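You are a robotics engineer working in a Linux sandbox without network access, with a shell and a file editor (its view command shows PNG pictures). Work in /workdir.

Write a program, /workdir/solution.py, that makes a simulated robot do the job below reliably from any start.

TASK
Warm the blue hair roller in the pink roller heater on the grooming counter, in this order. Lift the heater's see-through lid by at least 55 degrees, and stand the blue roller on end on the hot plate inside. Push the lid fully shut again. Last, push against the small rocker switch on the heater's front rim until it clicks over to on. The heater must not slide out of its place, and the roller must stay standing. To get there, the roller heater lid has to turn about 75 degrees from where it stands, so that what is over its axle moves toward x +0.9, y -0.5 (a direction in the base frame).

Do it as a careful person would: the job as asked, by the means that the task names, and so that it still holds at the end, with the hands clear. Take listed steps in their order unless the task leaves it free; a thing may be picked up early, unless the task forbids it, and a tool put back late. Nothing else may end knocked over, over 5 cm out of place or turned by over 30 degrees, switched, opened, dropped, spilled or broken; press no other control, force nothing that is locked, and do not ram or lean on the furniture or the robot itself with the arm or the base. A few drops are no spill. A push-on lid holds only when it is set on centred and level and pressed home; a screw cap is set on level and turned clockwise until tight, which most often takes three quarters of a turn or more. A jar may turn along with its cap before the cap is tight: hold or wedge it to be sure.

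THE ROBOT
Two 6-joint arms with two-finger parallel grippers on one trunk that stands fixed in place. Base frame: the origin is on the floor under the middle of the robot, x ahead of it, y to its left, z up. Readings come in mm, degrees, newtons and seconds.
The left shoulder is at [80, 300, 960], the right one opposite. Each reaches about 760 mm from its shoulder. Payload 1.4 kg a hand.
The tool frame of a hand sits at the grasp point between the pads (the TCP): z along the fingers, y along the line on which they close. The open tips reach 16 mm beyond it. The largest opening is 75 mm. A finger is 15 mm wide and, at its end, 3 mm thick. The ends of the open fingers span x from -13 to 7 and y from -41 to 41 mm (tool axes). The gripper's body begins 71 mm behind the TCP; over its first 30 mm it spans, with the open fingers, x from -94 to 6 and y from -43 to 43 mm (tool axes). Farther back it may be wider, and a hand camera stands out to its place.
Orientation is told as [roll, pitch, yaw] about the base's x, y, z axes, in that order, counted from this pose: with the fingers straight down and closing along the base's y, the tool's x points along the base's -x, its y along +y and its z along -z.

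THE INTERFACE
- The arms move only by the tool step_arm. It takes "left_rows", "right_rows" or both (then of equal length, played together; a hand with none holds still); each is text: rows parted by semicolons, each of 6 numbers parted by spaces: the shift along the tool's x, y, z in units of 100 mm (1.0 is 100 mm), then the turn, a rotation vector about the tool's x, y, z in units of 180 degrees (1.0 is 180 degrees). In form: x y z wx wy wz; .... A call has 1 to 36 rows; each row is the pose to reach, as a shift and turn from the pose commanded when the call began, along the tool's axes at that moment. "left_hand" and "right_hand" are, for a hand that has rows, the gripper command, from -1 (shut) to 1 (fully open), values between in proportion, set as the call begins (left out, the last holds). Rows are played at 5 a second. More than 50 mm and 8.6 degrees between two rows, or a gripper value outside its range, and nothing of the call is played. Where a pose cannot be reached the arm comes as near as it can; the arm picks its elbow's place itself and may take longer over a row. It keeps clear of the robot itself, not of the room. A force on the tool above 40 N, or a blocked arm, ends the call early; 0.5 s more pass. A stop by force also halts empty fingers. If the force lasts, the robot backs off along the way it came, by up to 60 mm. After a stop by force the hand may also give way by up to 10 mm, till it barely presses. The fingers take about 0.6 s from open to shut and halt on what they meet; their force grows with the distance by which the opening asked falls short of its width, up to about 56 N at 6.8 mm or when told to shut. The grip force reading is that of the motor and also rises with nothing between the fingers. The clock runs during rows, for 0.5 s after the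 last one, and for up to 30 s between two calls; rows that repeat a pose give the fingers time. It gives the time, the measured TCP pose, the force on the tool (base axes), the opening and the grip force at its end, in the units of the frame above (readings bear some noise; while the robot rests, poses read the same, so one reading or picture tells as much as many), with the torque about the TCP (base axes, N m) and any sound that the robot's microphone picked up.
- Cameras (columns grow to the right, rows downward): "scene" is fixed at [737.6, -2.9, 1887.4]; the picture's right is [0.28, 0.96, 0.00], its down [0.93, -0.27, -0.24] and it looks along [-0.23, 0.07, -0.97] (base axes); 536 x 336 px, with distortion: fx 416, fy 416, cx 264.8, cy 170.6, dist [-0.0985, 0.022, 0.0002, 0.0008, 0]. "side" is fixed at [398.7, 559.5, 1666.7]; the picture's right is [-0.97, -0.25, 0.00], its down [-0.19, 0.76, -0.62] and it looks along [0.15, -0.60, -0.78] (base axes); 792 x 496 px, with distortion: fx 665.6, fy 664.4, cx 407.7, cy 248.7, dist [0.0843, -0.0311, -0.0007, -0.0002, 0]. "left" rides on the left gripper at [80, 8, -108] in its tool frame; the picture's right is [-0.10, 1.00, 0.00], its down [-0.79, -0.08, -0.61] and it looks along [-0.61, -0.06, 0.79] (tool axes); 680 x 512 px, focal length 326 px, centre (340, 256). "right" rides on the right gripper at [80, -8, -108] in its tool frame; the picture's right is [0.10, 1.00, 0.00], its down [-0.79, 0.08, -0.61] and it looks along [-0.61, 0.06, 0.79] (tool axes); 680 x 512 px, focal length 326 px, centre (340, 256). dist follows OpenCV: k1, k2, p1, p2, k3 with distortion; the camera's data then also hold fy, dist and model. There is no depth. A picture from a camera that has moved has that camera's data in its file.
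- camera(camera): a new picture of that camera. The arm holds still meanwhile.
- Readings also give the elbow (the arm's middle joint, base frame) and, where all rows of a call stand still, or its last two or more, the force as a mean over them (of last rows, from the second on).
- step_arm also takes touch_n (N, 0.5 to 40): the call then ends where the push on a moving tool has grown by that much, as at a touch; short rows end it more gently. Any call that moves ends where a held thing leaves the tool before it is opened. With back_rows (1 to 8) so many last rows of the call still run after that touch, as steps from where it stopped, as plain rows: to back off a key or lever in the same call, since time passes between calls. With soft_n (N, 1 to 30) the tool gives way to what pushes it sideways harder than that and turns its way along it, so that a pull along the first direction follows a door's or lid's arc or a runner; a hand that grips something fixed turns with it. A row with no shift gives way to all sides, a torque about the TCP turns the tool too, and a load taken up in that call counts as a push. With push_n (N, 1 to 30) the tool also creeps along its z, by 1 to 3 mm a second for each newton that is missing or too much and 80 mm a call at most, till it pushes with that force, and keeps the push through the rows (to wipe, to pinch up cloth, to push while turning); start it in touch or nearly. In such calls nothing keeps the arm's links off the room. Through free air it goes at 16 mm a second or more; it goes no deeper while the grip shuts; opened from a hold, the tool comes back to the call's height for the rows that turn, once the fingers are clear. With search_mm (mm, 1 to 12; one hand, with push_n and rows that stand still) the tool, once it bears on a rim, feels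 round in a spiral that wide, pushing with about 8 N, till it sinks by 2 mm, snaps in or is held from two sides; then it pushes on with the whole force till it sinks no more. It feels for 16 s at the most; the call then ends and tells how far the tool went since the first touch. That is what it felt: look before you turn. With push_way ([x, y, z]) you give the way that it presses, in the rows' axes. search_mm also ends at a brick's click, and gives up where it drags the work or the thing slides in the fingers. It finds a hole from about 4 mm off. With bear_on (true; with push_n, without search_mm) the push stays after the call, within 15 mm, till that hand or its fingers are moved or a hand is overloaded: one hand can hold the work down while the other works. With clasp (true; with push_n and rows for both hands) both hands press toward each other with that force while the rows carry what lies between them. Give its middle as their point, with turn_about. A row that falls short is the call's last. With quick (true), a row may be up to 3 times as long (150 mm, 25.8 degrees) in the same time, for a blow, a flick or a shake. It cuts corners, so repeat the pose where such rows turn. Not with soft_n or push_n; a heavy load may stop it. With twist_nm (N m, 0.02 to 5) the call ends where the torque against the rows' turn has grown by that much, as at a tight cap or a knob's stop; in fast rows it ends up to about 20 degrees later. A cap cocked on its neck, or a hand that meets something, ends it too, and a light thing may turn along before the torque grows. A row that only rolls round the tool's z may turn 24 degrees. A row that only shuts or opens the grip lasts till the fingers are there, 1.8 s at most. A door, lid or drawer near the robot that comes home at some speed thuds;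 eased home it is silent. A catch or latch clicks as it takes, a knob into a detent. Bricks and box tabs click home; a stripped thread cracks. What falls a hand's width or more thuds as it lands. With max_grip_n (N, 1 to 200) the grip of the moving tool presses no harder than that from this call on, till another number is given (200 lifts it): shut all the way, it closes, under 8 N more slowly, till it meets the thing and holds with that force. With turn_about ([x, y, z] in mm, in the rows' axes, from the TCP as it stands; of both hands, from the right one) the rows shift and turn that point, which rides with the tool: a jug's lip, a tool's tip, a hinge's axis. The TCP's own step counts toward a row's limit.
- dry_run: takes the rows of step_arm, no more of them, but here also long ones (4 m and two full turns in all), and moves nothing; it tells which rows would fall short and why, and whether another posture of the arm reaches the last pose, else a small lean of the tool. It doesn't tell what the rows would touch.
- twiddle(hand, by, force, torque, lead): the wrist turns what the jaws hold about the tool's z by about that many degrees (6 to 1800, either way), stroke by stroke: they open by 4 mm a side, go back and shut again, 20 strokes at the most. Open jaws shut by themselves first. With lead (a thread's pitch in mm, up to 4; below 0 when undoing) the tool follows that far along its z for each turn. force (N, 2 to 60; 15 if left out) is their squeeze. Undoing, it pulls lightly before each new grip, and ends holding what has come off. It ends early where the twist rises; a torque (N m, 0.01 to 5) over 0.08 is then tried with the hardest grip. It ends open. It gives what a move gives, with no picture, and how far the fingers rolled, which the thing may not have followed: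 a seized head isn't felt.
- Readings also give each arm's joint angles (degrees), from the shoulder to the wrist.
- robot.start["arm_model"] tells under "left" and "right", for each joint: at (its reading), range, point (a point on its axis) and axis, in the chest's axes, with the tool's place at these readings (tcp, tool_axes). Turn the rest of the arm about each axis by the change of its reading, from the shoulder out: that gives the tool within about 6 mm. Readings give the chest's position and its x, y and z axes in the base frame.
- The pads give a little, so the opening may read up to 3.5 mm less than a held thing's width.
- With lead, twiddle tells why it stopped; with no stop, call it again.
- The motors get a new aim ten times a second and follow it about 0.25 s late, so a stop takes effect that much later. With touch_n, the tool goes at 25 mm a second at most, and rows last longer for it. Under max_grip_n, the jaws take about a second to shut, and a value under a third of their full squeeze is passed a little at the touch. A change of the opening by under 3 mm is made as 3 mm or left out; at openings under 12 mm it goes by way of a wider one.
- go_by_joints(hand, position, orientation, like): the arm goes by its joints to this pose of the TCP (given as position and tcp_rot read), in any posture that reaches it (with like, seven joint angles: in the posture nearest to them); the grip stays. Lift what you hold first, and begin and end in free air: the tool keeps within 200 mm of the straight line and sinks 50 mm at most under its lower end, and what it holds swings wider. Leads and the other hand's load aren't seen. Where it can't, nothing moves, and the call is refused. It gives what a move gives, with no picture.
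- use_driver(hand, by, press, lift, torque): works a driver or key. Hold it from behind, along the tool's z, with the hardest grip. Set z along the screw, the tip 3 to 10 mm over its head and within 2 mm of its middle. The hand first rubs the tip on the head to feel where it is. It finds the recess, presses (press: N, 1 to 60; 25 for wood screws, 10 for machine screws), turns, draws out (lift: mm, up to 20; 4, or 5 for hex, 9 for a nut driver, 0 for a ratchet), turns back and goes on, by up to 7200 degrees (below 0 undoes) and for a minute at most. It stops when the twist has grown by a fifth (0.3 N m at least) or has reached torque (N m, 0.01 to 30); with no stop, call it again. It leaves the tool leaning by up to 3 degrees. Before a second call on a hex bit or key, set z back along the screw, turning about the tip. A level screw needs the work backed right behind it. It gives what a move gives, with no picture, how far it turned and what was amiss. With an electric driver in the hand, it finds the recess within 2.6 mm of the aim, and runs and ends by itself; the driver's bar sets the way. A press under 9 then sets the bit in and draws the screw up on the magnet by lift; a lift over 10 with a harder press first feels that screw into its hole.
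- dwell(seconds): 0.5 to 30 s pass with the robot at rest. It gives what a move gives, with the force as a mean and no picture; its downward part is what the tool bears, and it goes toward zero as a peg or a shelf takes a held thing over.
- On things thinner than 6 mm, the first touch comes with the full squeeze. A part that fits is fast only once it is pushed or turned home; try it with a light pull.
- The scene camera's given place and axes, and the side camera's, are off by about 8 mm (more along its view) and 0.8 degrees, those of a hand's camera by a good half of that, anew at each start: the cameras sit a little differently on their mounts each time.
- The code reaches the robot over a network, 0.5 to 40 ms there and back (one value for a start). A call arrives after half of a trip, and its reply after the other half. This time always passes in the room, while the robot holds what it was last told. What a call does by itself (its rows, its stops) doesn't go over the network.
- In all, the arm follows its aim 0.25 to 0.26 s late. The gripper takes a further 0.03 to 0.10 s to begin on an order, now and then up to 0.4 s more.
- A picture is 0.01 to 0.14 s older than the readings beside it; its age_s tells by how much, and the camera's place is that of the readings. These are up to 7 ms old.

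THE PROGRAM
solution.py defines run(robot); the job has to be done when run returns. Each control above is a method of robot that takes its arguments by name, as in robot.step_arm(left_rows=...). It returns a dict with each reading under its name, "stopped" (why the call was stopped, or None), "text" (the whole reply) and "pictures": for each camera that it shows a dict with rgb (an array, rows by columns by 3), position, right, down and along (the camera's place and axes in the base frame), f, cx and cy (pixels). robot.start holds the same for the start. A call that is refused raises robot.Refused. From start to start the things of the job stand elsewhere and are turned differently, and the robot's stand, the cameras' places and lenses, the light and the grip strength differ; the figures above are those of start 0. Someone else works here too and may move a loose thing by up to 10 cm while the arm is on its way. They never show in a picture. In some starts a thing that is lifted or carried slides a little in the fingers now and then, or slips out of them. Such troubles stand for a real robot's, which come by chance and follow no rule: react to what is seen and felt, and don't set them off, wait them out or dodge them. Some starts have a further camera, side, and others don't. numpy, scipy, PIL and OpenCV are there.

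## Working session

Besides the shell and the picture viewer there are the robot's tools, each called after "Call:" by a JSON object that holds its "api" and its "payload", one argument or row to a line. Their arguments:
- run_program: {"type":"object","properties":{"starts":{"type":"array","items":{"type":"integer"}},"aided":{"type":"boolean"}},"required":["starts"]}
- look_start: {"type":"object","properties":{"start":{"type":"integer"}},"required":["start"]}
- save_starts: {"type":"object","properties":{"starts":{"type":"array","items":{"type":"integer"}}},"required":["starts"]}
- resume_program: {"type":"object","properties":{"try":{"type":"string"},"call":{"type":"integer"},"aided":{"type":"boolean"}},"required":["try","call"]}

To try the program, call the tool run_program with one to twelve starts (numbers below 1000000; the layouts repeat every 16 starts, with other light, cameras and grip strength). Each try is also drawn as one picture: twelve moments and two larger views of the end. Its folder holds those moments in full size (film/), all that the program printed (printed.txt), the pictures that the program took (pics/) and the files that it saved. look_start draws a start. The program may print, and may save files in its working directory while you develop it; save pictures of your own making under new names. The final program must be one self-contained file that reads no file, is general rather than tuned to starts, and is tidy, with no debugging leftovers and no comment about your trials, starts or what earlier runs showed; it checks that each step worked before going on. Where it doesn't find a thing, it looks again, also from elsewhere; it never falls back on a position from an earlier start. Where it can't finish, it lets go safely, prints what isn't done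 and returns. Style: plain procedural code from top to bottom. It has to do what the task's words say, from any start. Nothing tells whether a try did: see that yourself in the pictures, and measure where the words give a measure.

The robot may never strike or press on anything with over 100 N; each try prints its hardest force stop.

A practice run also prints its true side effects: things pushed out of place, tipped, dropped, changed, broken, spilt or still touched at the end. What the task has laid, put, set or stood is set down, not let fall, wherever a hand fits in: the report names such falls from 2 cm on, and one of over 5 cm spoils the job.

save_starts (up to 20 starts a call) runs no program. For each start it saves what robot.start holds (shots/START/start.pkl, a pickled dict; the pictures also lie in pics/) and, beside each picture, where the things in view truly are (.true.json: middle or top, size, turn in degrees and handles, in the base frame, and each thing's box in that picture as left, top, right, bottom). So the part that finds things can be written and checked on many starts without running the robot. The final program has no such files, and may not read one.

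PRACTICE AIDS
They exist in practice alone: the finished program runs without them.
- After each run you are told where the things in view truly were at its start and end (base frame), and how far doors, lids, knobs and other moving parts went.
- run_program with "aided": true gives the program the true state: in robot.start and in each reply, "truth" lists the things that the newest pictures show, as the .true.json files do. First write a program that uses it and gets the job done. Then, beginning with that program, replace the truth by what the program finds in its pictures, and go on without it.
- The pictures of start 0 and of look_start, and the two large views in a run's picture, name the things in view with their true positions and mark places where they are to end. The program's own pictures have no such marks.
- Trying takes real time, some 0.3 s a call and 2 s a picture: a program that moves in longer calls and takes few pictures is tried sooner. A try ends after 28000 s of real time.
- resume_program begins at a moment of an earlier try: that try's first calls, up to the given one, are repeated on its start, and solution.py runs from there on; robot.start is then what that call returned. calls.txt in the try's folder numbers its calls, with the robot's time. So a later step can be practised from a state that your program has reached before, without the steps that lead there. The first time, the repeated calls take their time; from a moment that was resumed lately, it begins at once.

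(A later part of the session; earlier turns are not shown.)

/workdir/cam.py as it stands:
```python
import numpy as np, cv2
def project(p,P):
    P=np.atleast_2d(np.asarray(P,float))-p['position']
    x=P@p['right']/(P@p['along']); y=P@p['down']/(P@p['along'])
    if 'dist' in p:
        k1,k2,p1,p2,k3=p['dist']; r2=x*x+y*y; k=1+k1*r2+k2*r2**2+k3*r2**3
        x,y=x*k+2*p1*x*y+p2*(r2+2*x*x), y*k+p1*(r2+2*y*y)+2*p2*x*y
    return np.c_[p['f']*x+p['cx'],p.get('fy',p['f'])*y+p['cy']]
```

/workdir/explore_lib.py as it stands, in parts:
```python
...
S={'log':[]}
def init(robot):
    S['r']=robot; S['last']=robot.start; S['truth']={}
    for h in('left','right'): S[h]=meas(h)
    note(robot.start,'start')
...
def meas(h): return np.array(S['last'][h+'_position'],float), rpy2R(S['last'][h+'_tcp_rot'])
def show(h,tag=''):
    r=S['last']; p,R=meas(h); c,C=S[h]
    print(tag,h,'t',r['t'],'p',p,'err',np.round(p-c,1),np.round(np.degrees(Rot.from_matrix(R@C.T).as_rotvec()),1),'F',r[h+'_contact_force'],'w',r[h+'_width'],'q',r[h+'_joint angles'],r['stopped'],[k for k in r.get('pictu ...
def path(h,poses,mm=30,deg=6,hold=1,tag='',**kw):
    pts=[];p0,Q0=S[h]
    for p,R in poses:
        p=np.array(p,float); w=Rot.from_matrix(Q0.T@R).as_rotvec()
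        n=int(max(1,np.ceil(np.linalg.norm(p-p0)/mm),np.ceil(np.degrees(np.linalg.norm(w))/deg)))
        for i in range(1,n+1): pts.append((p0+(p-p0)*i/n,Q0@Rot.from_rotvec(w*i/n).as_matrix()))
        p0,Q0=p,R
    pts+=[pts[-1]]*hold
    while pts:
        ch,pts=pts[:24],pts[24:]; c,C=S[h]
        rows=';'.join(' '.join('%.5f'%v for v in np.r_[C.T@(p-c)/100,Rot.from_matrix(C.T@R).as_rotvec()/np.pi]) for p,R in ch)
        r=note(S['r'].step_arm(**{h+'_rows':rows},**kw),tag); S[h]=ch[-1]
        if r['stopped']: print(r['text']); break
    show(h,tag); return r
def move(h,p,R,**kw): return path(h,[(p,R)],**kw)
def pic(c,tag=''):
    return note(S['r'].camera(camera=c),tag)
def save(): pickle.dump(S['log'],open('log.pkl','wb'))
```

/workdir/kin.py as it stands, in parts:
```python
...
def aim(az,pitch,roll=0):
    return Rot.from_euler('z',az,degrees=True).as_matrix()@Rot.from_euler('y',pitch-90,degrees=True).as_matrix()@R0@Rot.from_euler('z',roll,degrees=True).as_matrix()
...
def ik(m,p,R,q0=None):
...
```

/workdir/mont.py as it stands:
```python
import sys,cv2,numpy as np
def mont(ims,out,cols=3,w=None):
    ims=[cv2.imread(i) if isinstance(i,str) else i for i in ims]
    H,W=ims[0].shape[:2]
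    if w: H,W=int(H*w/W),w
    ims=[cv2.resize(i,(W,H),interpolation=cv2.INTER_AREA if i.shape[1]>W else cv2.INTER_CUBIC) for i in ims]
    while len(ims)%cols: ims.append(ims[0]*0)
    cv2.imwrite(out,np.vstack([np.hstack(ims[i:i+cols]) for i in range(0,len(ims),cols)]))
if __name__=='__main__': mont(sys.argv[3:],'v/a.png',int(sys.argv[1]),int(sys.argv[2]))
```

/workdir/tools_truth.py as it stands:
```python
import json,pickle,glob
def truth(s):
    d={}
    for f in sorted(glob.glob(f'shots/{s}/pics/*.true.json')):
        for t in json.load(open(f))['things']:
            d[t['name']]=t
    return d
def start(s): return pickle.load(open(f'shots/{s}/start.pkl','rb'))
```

View /workdir/v/a.png

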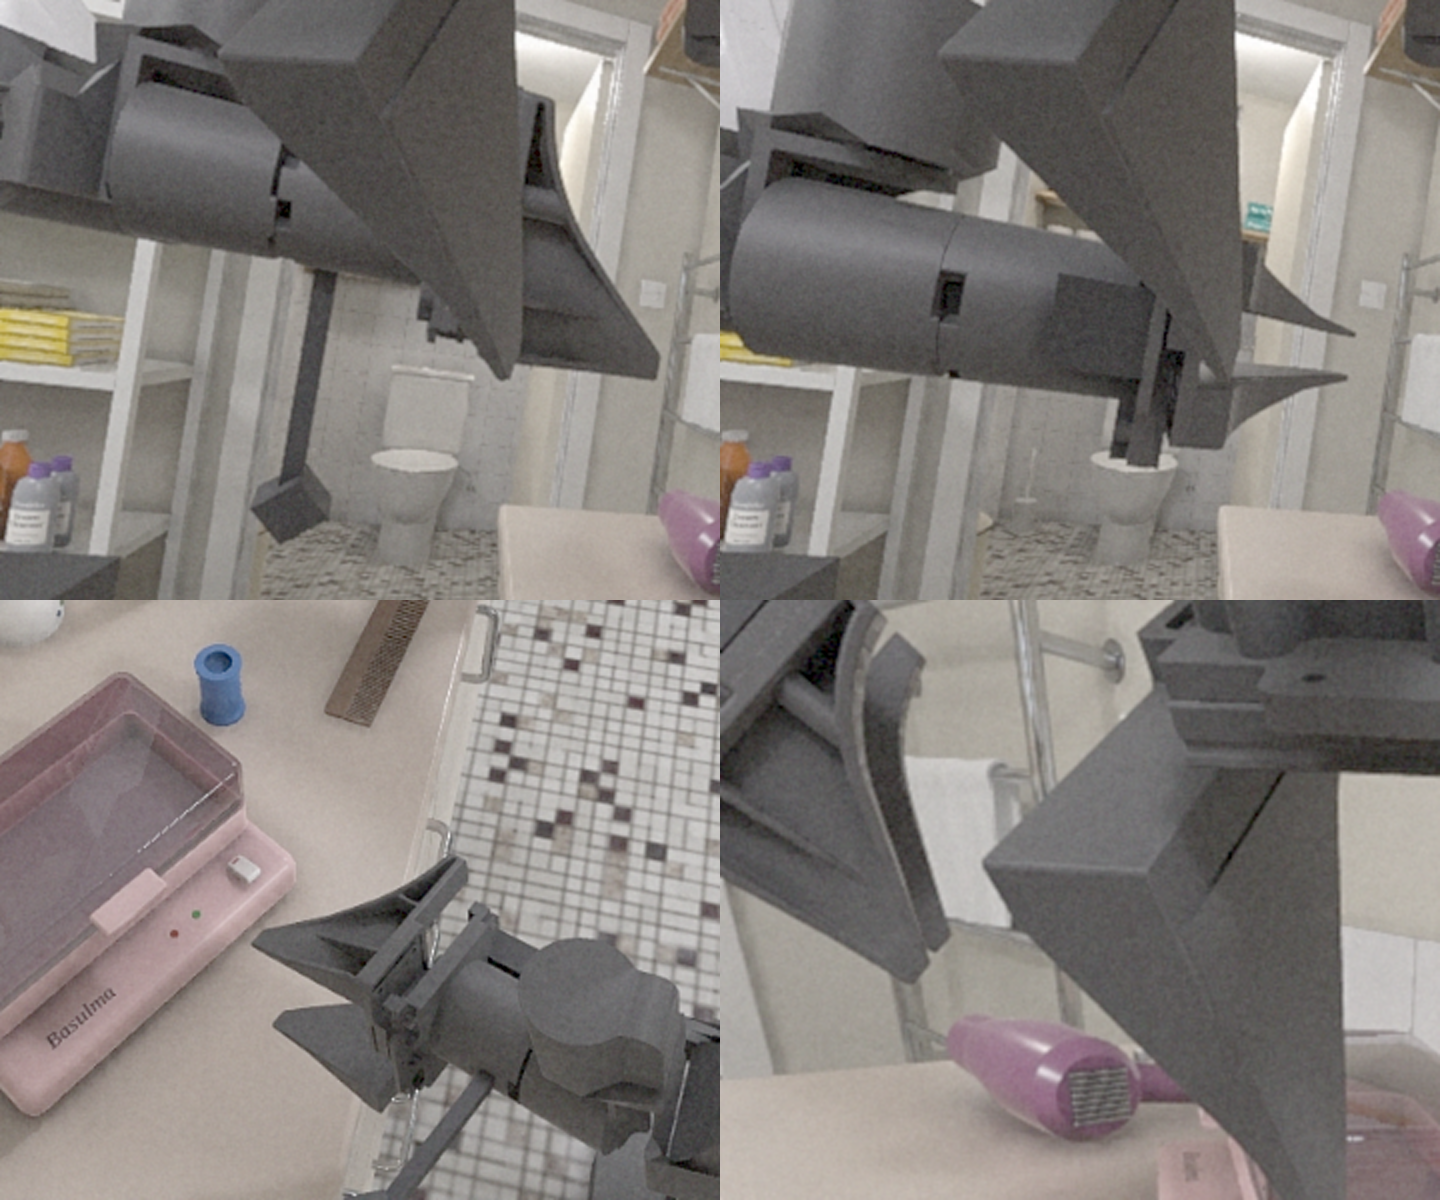

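```bash
cd /workdir; python3 -c "
import cv2,numpy as np
from mont import mont
P='runs/002_start0/pics/'
def crop(f,x0,y0,w,h,s):
    im=cv2.imread(P+f)[y0:y0+h,x0:x0+w]
    im=(255*(im/255.)**0.75).astype(np.uint8)
    im=cv2.resize(im,None,fx=s,fy=s,interpolation=cv2.INTER_CUBIC)
    return im
a=crop('003_left.png',170,120,300,200,3)[::-1,::-1]
b=crop('027_right.png',190,60,360,240,2.5)[::-1,::-1]
c=crop('013_left.png',120,0,300,300,2); c=cv2.copyMakeBorder(cv2.rotate(c,cv2.ROTATE_90_COUNTERCLOCKWISE),0,0,150,150,0)
d=crop('031_right.png',100,0,270,180,10/3)[::-1,::-1]
mont([a,b,c,d],'v/a.png',2)
"
```

```text
(no output)
```

View /workdir/v/a.png

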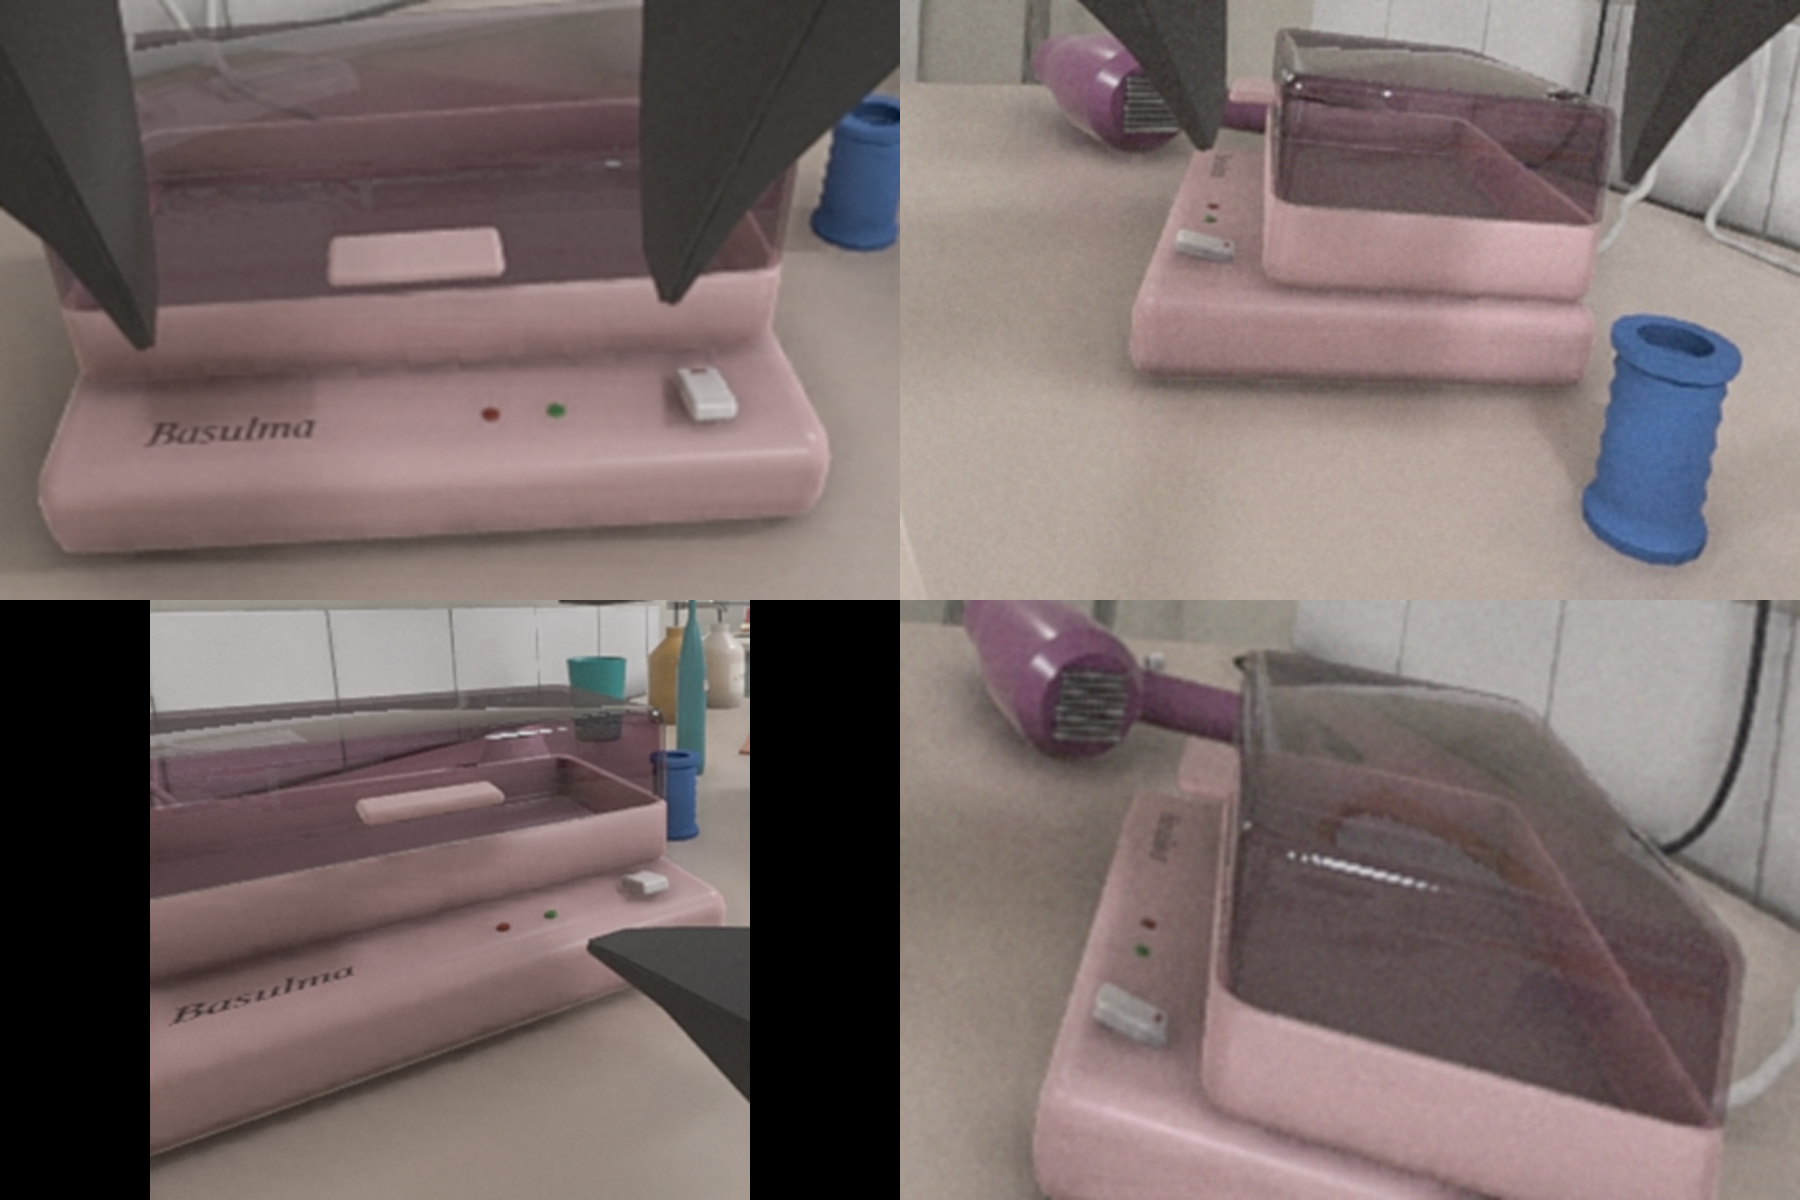

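```bash
cd /workdir; cat > fit.py <<'E'
import numpy as np, cv2, itertools, json, pickle
from scipy.spatial.transform import Rotation as Rot
from scipy.ndimage import map_coordinates
from cam import project
from kin import *
G=dict(bh=35.,br=9.,bb=0.,tf=-41.,tb=81.,tl=114.,tr=8.,th=65.,af=-64.,al=28.,a0=84.5,a1=89.5,ar=2.,gl=-42.,rl=-21.,lb=-65.,lz=36.)
def box_edges(lo,hi,r):
    lo=np.array(lo,float)+r;hi=np.array(hi,float)-r; E=np.eye(3); out=[]
    for k in range(3):
        i,j=(k+1)%3,(k+2)%3
        for si,sj in itertools.product((-1,1),repeat=2):
            a=lo.copy(); a[i]=hi[i] if si>0 else lo[i]; a[j]=hi[j] if sj>0 else lo[j]; b=a.copy(); b[k]=hi[k]
            out.append((a,b,r,si*E[i],sj*E[j]))
    return out
def model(g):
    out=[]
    for e in box_edges([-85,-120,g['bb']],[85,120,g['bh']],g['br']): out.append(('base',)+e)
    r=g['tr']
    for e in box_edges([g['tf'],-g['tl'],g['bh']-r+2],[g['tb'],g['tl'],g['th']+r-2],r):
        if e[0][2]!=e[1][2]: out.append(('trayv',)+e)
    for e in box_edges([g['tf'],-g['tl'],0],[g['tb'],g['tl'],g['th']],0):
        if e[0][2]==e[1][2]>0:
            d=(e[1]-e[0])/np.linalg.norm(e[1]-e[0]); n=e[3]+e[4]; n[2]=0
            out.append(('rim',e[0]+d*12,e[1]-d*12,0,n,None))
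    for e in box_edges([g['af'],-g['al'],g['a0']],[g['tf']+g['ar'],g['al'],g['a1']],g['ar']): out.append(('tab',)+e)
    return out
def hits(c,P,lo,hi):
    d=P-c; t0=(np.array(lo)-c)/d; t1=(np.array(hi)-c)/d
    return np.minimum(t0,t1).max(1)<np.maximum(t0,t1).min(1)
def contour(g,c,fixed=None):
    out=[];sel=[]
    for k,(name,a,b,r,n1,n2) in enumerate(model(g)):
        if fixed is not None:
            if k not in fixed: continue
        elif n2 is None:
            if (c-a)@n1<15: continue
        elif ((c-a)@n1>r)==((c-a)@n2>r): continue
        L=np.linalg.norm(b-a); n=np.cross(b-a,a-c); n/=np.linalg.norm(n)
        if n@(np.array([0,0,1.]) if n2 is None else n1+n2)<0: n=-n
        s=fixed[k] if fixed is not None else (np.arange(int(L/4)+1)+.5)/(int(L/4)+1)
        P=a+np.outer(s,b-a)+n*r
        if fixed is None:
            ok=np.ones(len(s),bool); Q=P+n*3
            if name!='base': ok&=~hits(c,Q,[-85,-120,0],[85,120,g['bh']])
            if name=='base': ok&=~hits(c,Q,[g['tf'],-g['tl'],g['bh']],[g['tb'],g['tl'],135])
            if name=='tab': ok&=~hits(c,Q,[g['tf'],-g['tl'],g['bh']],[g['tf']+1,g['tl'],g['th']])
            if name=='rim': ok&=~hits(c,Q,[g['af'],-g['al'],g['a0']],[g['tf'],g['al'],g['a1']])
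            s=s[ok];P=P[ok]
            if not len(s): continue
        out+=[(name,p,n,k,si) for p,si in zip(P,s)]
    return out
def chans(rgb):
    f=np.log(cv2.GaussianBlur(rgb.astype(np.float32),(0,0),0.8)+8)
    return f[...,0]+f[...,2]-2*f[...,1], f[...,0], f.mean(2)
def moved(p,x,about):
    R=Rot.from_rotvec(x[3:]).as_matrix(); q=dict(p)
    q['position']=about+R@(p['position']-about)+x[:3]
    for k in('right','down','along'): q[k]=R@p[k]
    return q
def to_heater(p,o,yaw):
    R=Rot.from_euler('z',yaw,degrees=True).as_matrix().T; q=dict(p)
    q['position']=R@(p['position']-o)
    for k in('right','down','along'): q[k]=R@p[k]
    return q
def search(p,g,ch,rng):
    C=contour(g,p['position']); P=np.array([c[1] for c in C]); N=np.array([c[2] for c in C])
    uv=project(p,P); e=np.cross(N,P-p['position']); e/=np.linalg.norm(e,axis=1)[:,None]
    t=project(p,P+e)-uv; t/=np.linalg.norm(t,axis=1)[:,None]; n=t[:,::-1]*[1,-1]; n*=np.sign(((project(p,P+N)-uv)*n).sum(1))[:,None]
    h,w=ch[0].shape; ok=((P-p['position'])@p['along']>20)&(uv[:,0]>4)&(uv[:,0]<w-5)&(uv[:,1]>4)&(uv[:,1]<h-5)
    s=np.arange(-rng-3,rng+3.1,.5)
    X=uv[:,None,None]+s[None,:,None,None]*n[:,None,None]+np.array([-2,-1,0,1,2])[None,None,:,None]*t[:,None,None]
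    pr=[map_coordinates(c,[X[...,1],X[...,0]],order=1,mode='nearest').mean(2) for c in ch]
    dark=np.array([c[0] in('rim','tab') for c in C])
    f=np.where(dark[:,None],pr[1],pr[0]); gr=f[:,3:-9]-f[:,9:-3]
    gr=gr*(pr[1][:,:-12]>np.log(70))*(pr[2][:,12:]>np.log(48))*(pr[0][:,:-12]>0.12)
    ss=s[6:-6]; i=(gr*(1-0.3*(ss/rng)**2)).argmax(1); st=gr[np.arange(len(i)),i]
    ok&=(st>0.07)&(i>0)&(i<len(ss)-1); i=np.clip(i,1,len(ss)-2); a,b,c=(gr[np.arange(len(i)),i+k] for k in(-1,0,1))
    off=ss[i]+np.clip(0.25*(a-c)/np.minimum(a-2*b+c,-1e-6),-.5,.5)
    return [c for c,k in zip(C,ok) if k],P[ok],(uv+off[:,None]*n)[ok],n[ok]
def fit(p0,g,about,x=None,ranges=(30,20,12,8,5,3,3)):
    from scipy.optimize import least_squares
    ch=chans(p0['rgb']); x=np.zeros(6) if x is None else x
    for rng in ranges:
        C,P,uv,n=search(moved(p0,x,about),g,ch,rng)
        f=lambda x:np.r_[((project(moved(p0,x,about),P)-uv)*n).sum(1)/(rng/4),x[:3]/15,x[3:]/0.08]
        x=least_squares(f,x,loss='cauchy',x_scale=[1,1,1,.005,.005,.005]).x
    return x,(C,P,uv,n)
def draw(p,g,m=None,s=2):
    im=cv2.resize(p['rgb'][...,::-1],None,fx=s,fy=s,interpolation=cv2.INTER_CUBIC)
    P=np.array([c[1] for c in contour(g,p['position'])]+[[g['lb'],g['gl'],g['lz']],[g['lb'],g['rl'],g['lz']],[-64.7,-86,40]])
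    for u in project(p,P[(P-p['position'])@p['along']>10]): cv2.circle(im,tuple(np.round((u+.5)*s-.5).astype(int)),1,(0,255,255),-1)
    if m is not None:
        for u in m[2]: cv2.circle(im,tuple(np.round((u+.5)*s-.5).astype(int)),1,(255,0,0),-1)
    return im
def load(run):
    out=[];last=None
    for tag,r in pickle.load(open(f'runs/{run}/log.pkl','rb')):
        if 'left_position' in r: last=r
        for c,p in r.get('pictures',{}).items(): out.append((tag,c,p,last,{t['name']:t for t in r.get('truth',[]) or []}))
    return out
E
cat > t1.py <<'E'
from fit import *
from mont import mont
o=np.array([667,158,850.]); ims=[]
for tag,c,p,last,T in load('002_start0')[4:]:
    if c not in('left','right'): continue
    q=to_heater(p,o,-30); ab=Rot.from_euler('z',30,degrees=True).apply(np.array(last[c+'_position'])-o)
    x,m=fit(q,G,ab); print(c,np.round(x[:3],1),np.round(np.degrees(x[3:]),1),len(m[0]))
    ims.append(draw(moved(q,x,ab),G,m)[:640,200:1160])
mont(ims[:9],'v/a.png',3,660)
E
python3 t1.py
```

```text
left [-36.7 -44.7 -27.9] [ -0.6 -15.5  18.6] 49
left [-16.4  -4.6 -10.4] [ 1.4 -0.2 -3.1] 109
left [-0.5 10.5 19.1] [ 3.7  0.1 -5.1] 122
left [  7.2 -47.3 -24.9] [ -1.9 -14.3  16. ] 52
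left [42.4 60.4  1. ] [-13.7   5.7 -20.8] 82
left [-16.6 -10.8   4.8] [ 5.  -3.2 -0.2] 139
right [-6.2 -4.  -5.9] [-0.7 -3.9  1. ] 136
right [-1.5 -5.6 -5.1] [-0.6 -3.8  0.6] 172
right [ -7.4  -3.4 -14.4] [ 1.  -5.9  0.1] 106
right [ 2.   3.7 -5. ] [-0.5 -3.3  0.3] 99
right [ -8.6  -4.6 -15.4] [ 1.2 -6.2 -0.1] 107
```

View /workdir/v/a.png

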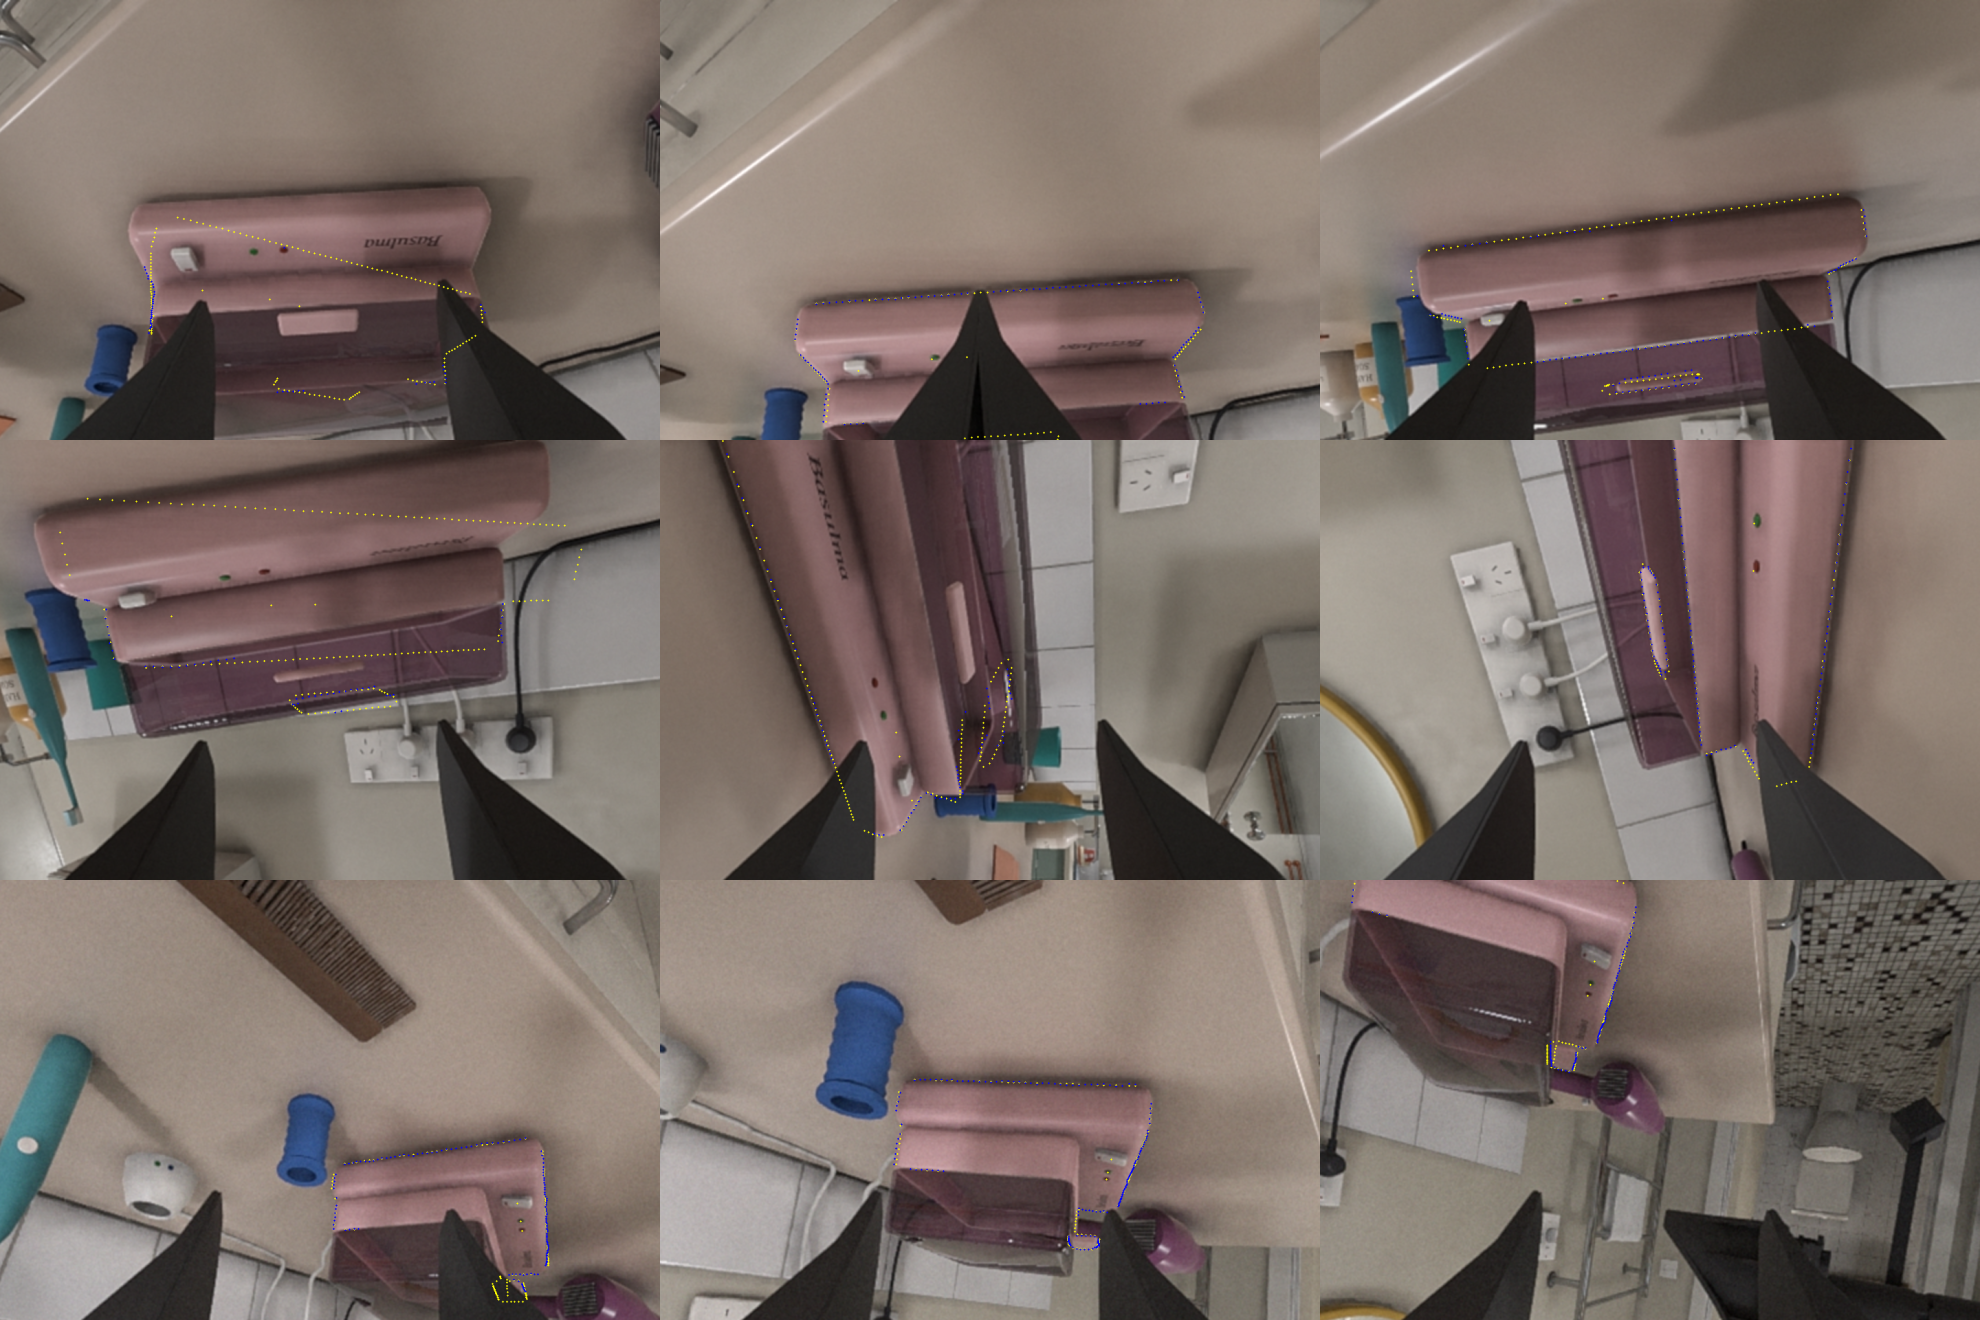

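```bash
cd /workdir; cat >> fit.py <<'E'
def samples(p,g):
    C=contour(g,p['position']); P=np.array([c[1] for c in C]); N=np.array([c[2] for c in C])
    uv=project(p,P); e=np.cross(N,P-p['position']); e/=np.linalg.norm(e,axis=1)[:,None]
    t=project(p,P+e)-uv; t/=np.linalg.norm(t,axis=1)[:,None]; n=t[:,::-1]*[1,-1]; n*=np.sign(((project(p,P+N)-uv)*n).sum(1))[:,None]
    return C,P,uv,n
def coarse(p,g,ch,about,k=4):
    C,P,uv,n=samples(p,g); dark=np.array([c[0] in('rim','tab') for c in C]).astype(int)
    fin=cv2.dilate((ch[2]<np.log(48)).astype(np.uint8)*(ch[0]<0.2),np.ones((9,9),np.uint8))>0
    pink=cv2.GaussianBlur(((ch[0]>0.15)&(ch[0]<0.9)).astype(np.float32),(0,0),3)
    Gr=[]
    for c in ch[:2]:
        c=cv2.GaussianBlur(c,(0,0),3); gx=cv2.Sobel(c,-1,1,0)/8; gy=cv2.Sobel(c,-1,0,1)/8
        w=np.minimum(pink*2,1)*~fin/np.sqrt(gx*gx+gy*gy+0.015**2); Gr.append(np.dstack([gx*w,gy*w]))
    Gr=np.array(Gr); h,w=ch[0].shape; A=np.array([p['right'],p['down'],p['along']])
    gr=np.radians(np.array(list(itertools.product(np.arange(-14,14.1,1),np.arange(-14,14.1,1),np.arange(-9,9.1,3)))))
    V=np.einsum('kji,nj->kni',Rot.from_rotvec(gr).as_matrix(),(P-p['position'])@A.T)
    z=np.maximum(V[...,2],1); u=np.round(V[...,0]/z*p['f']+p['cx']).astype(int); v=np.round(V[...,1]/z*p['f']+p['cy']).astype(int)
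    ok=(u>=0)&(u<w)&(v>=0)&(v<h); s=-(Gr[dark[None],v.clip(0,h-1),u.clip(0,w-1)]*n).sum(2)*ok
    s=(np.maximum(s,0)**2).sum(1); out=[]
    for i in range(k):
        j=s.argmax(); s[np.abs(gr-gr[j])[:,:2].max(1)<np.radians(2.5)]=0
        rv=gr[j]@A; d=p['position']-about
        out.append(np.r_[d-Rot.from_rotvec(rv).apply(d),rv])
    return out
def fit2(p,g,about):
    ch=chans(p['rgb']); best=None
    for x in coarse(p,g,ch,about,3):
        x,m=fit(p,g,about,x,ranges=(12,8,5,3,3)); r=((project(moved(p,x,about),m[1])-m[2])*m[3]).sum(1)
        sc=(abs(r)<1.2).sum()
        if best is None or sc>best[0]: best=(sc,x,m)
    return best[1:]
E
sed -i 's/x,m=fit(q,G,ab)/x,m=fit2(q,G,ab)/' t1.py; time python3 t1.py
```

```text
left [15.8  4.9 29.8] [ 3.7 -2.8 -2.6] 103
left [-16.4  -4.6 -10.5] [ 1.4 -0.2 -3.1] 109
left [-5.8 -4.  19.9] [ 4.   0.4 -1.4] 111
left [-6.   9.2 15.2] [ 4.  -2.4 -4.4] 145
left [-21.6  -5.9  13.5] [ 3.9 -6.2 -1.7] 96
left [-16.7  -4.    4.4] [ 4.9 -3.4 -0.4] 129
right [-6.2 -4.  -5.9] [-0.7 -3.9  1. ] 136
right [-1.5 -5.6 -5.1] [-0.6 -3.8  0.6] 172
right [ -7.4  -3.4 -14.4] [ 1.  -5.9  0.1] 106
right [ 2.   3.7 -5. ] [-0.5 -3.3  0.3] 99
right [ -8.6  -4.6 -15.4] [ 1.2 -6.2 -0.1] 107
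real	0m4.083s
user	0m3.944s
sys	0m0.306s
```

View /workdir/v/a.png

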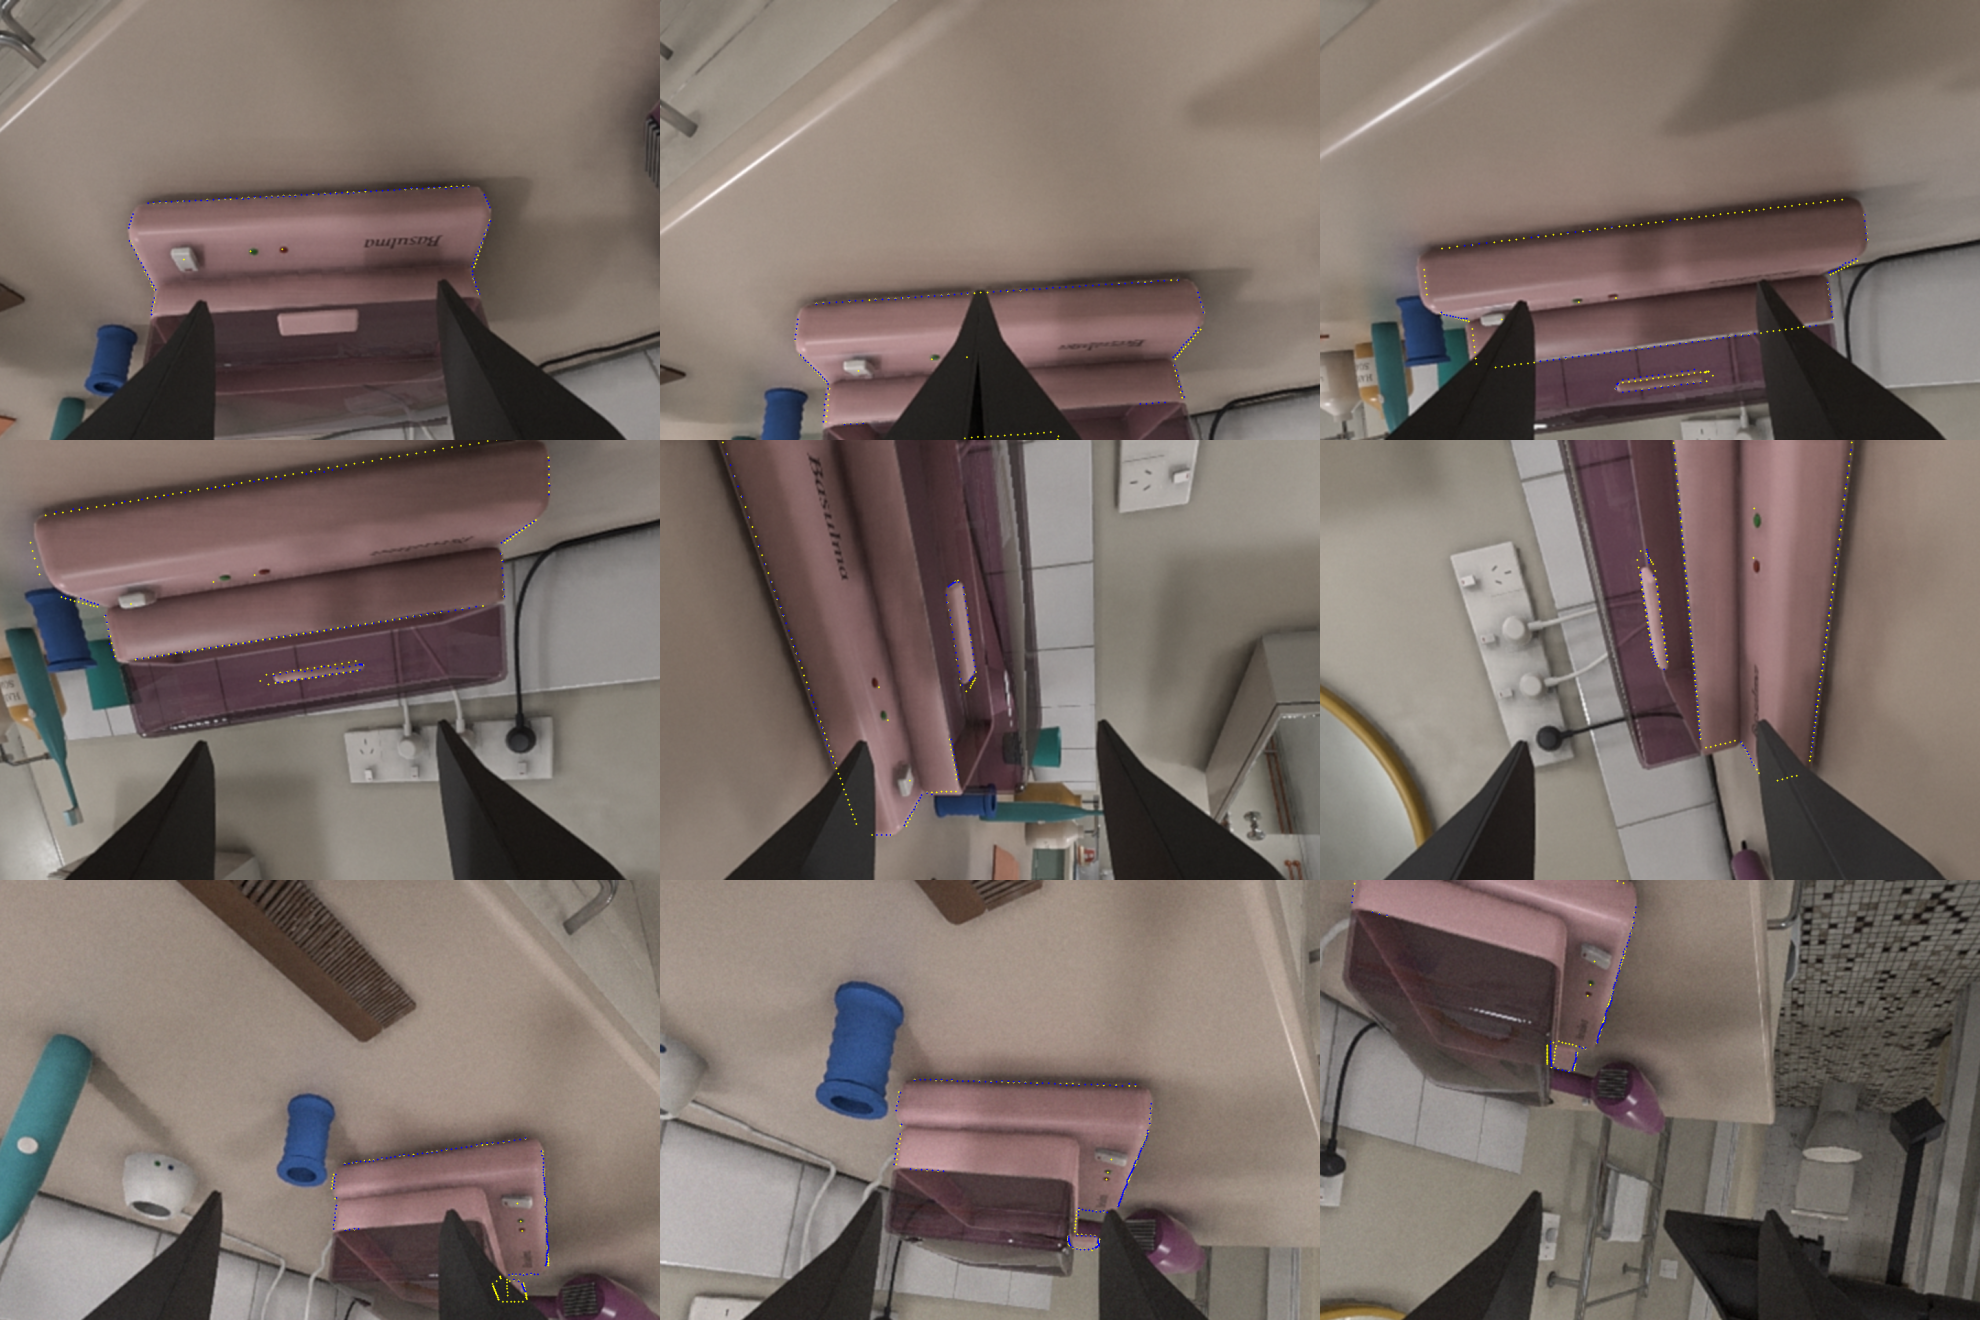

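```bash
cd /workdir; cat > t2.py <<'E'
from kin import *
from tools_truth import *
m=start(0)['arm_model']['right']
print('z, radius -> feasible pitch range (roll 0)')
for z in (870,895,935,980,1050,1120):
    out=[]
    for r in (350,400,450,500,550,600,650,680,700,720,740):
        ok=[ph for ph in range(-10,125,5) if (lambda q,e:e<1 and abs(q[4])<85 and q[3]>25)(*ik(m,np.array([60+r,-300,z]),aim(0,ph)))]
        out.append(f'{r}:{min(ok)}..{max(ok)}' if ok else f'{r}:-')
    print(z,' '.join(out))
E
time python3 t2.py
```

```text
z, radius -> feasible pitch range (roll 0)
870 350:15..105 400:10..100 450:10..90 500:5..80 550:0..70 600:-5..55 650:-10..45 680:-10..40 700:-10..30 720:-10..25 740:-10..20
895 350:10..105 400:10..95 450:5..90 500:0..75 550:-5..65 600:-10..55 650:-10..45 680:-10..35 700:-10..30 720:-10..25 740:-10..20
935 350:5..95 400:0..90 450:0..85 500:-5..75 550:-5..60 600:-10..50 650:-10..40 680:-10..35 700:-10..30 720:-10..20 740:-10..15
980 350:-5..90 400:-5..85 450:-5..75 500:-10..70 550:-10..60 600:-10..45 650:-10..35 680:-10..30 700:-10..25 720:-10..20 740:-10..10
1050 350:-10..75 400:-10..70 450:-10..65 500:-10..60 550:-10..50 600:-10..40 650:-10..30 680:-10..20 700:-10..15 720:-10..10 740:-10..5
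1120 350:-10..65 400:-10..60 450:-10..55 500:-10..45 550:-10..40 600:-10..30 650:-10..20 680:-10..15 700:-10..10 720:-10..0 740:-10..-5
real	0m14.715s
user	0m14.844s
sys	0m0.031s
```

```bash
cd /workdir; python3 - <<'E'
s=open('explore_lib.py').read()
s=s.replace("""        if r['stopped']: print(r['text']); break""","""        bad=[k for k in r if 'out of reach' in k]
        if r['stopped'] or bad: print('!!',r['stopped'],[r[k] for k in bad]); S[h]=meas(h); break""")
s=s.replace("""r['stopped'],[k for k in r.get('pictures',{})], r.get('sound'))""","""[(k,v) for k,v in r.items() if 'sound' in k or 'hear' in k])""")
open('explore_lib.py','w').write(s)
E
cat explore_lib.py - > solution.py <<'E'
def run(robot):
    init(robot); T=S['truth']
    o=np.array(T['roller heater']['centre']); o[2]=850
    b=np.array([.866,-.5,0]); l=np.array([.5,.866,0]); z=np.array([0,0,1.])
    H=lambda x,y,h:o+b*x+l*y+z*h
    move('left',[420,300,1000],aim(0,70))
    for x,y,h,az,ph,ro in [(-150,0,150,-30,55,0),(-100,0,170,-30,45,0),(-100,-30,120,-30,42,0),(-110,0,130,-30,25,45),(-100,0,110,-30,15,90),(-150,0,130,-30,25,90),(-100,0,160,-30,20,90),(-100,0,160,-30,20,0),(-100,0,110,-30,15,-90),(-150,0,130,-30,25,-90),(-120,0,150,-30,40,0)]:
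        move('left',H(x,y,h),aim(az,ph,ro),hold=3); pic('left')
    move('left',[420,300,1000],aim(0,60))
    move('right',[420,-300,1000],aim(0,70))
    for x,y,h,az,ph,ro in [(-130,-200,150,35,60,0),(-60,-170,140,35,45,0),(-30,-130,160,30,30,0),(-80,-100,140,30,45,0),(-130,-80,140,20,50,0)]:
        move('right',H(x,y,h),aim(az,ph,ro),hold=3); pic('right')
    save()
E
```

```text
(no output)
```

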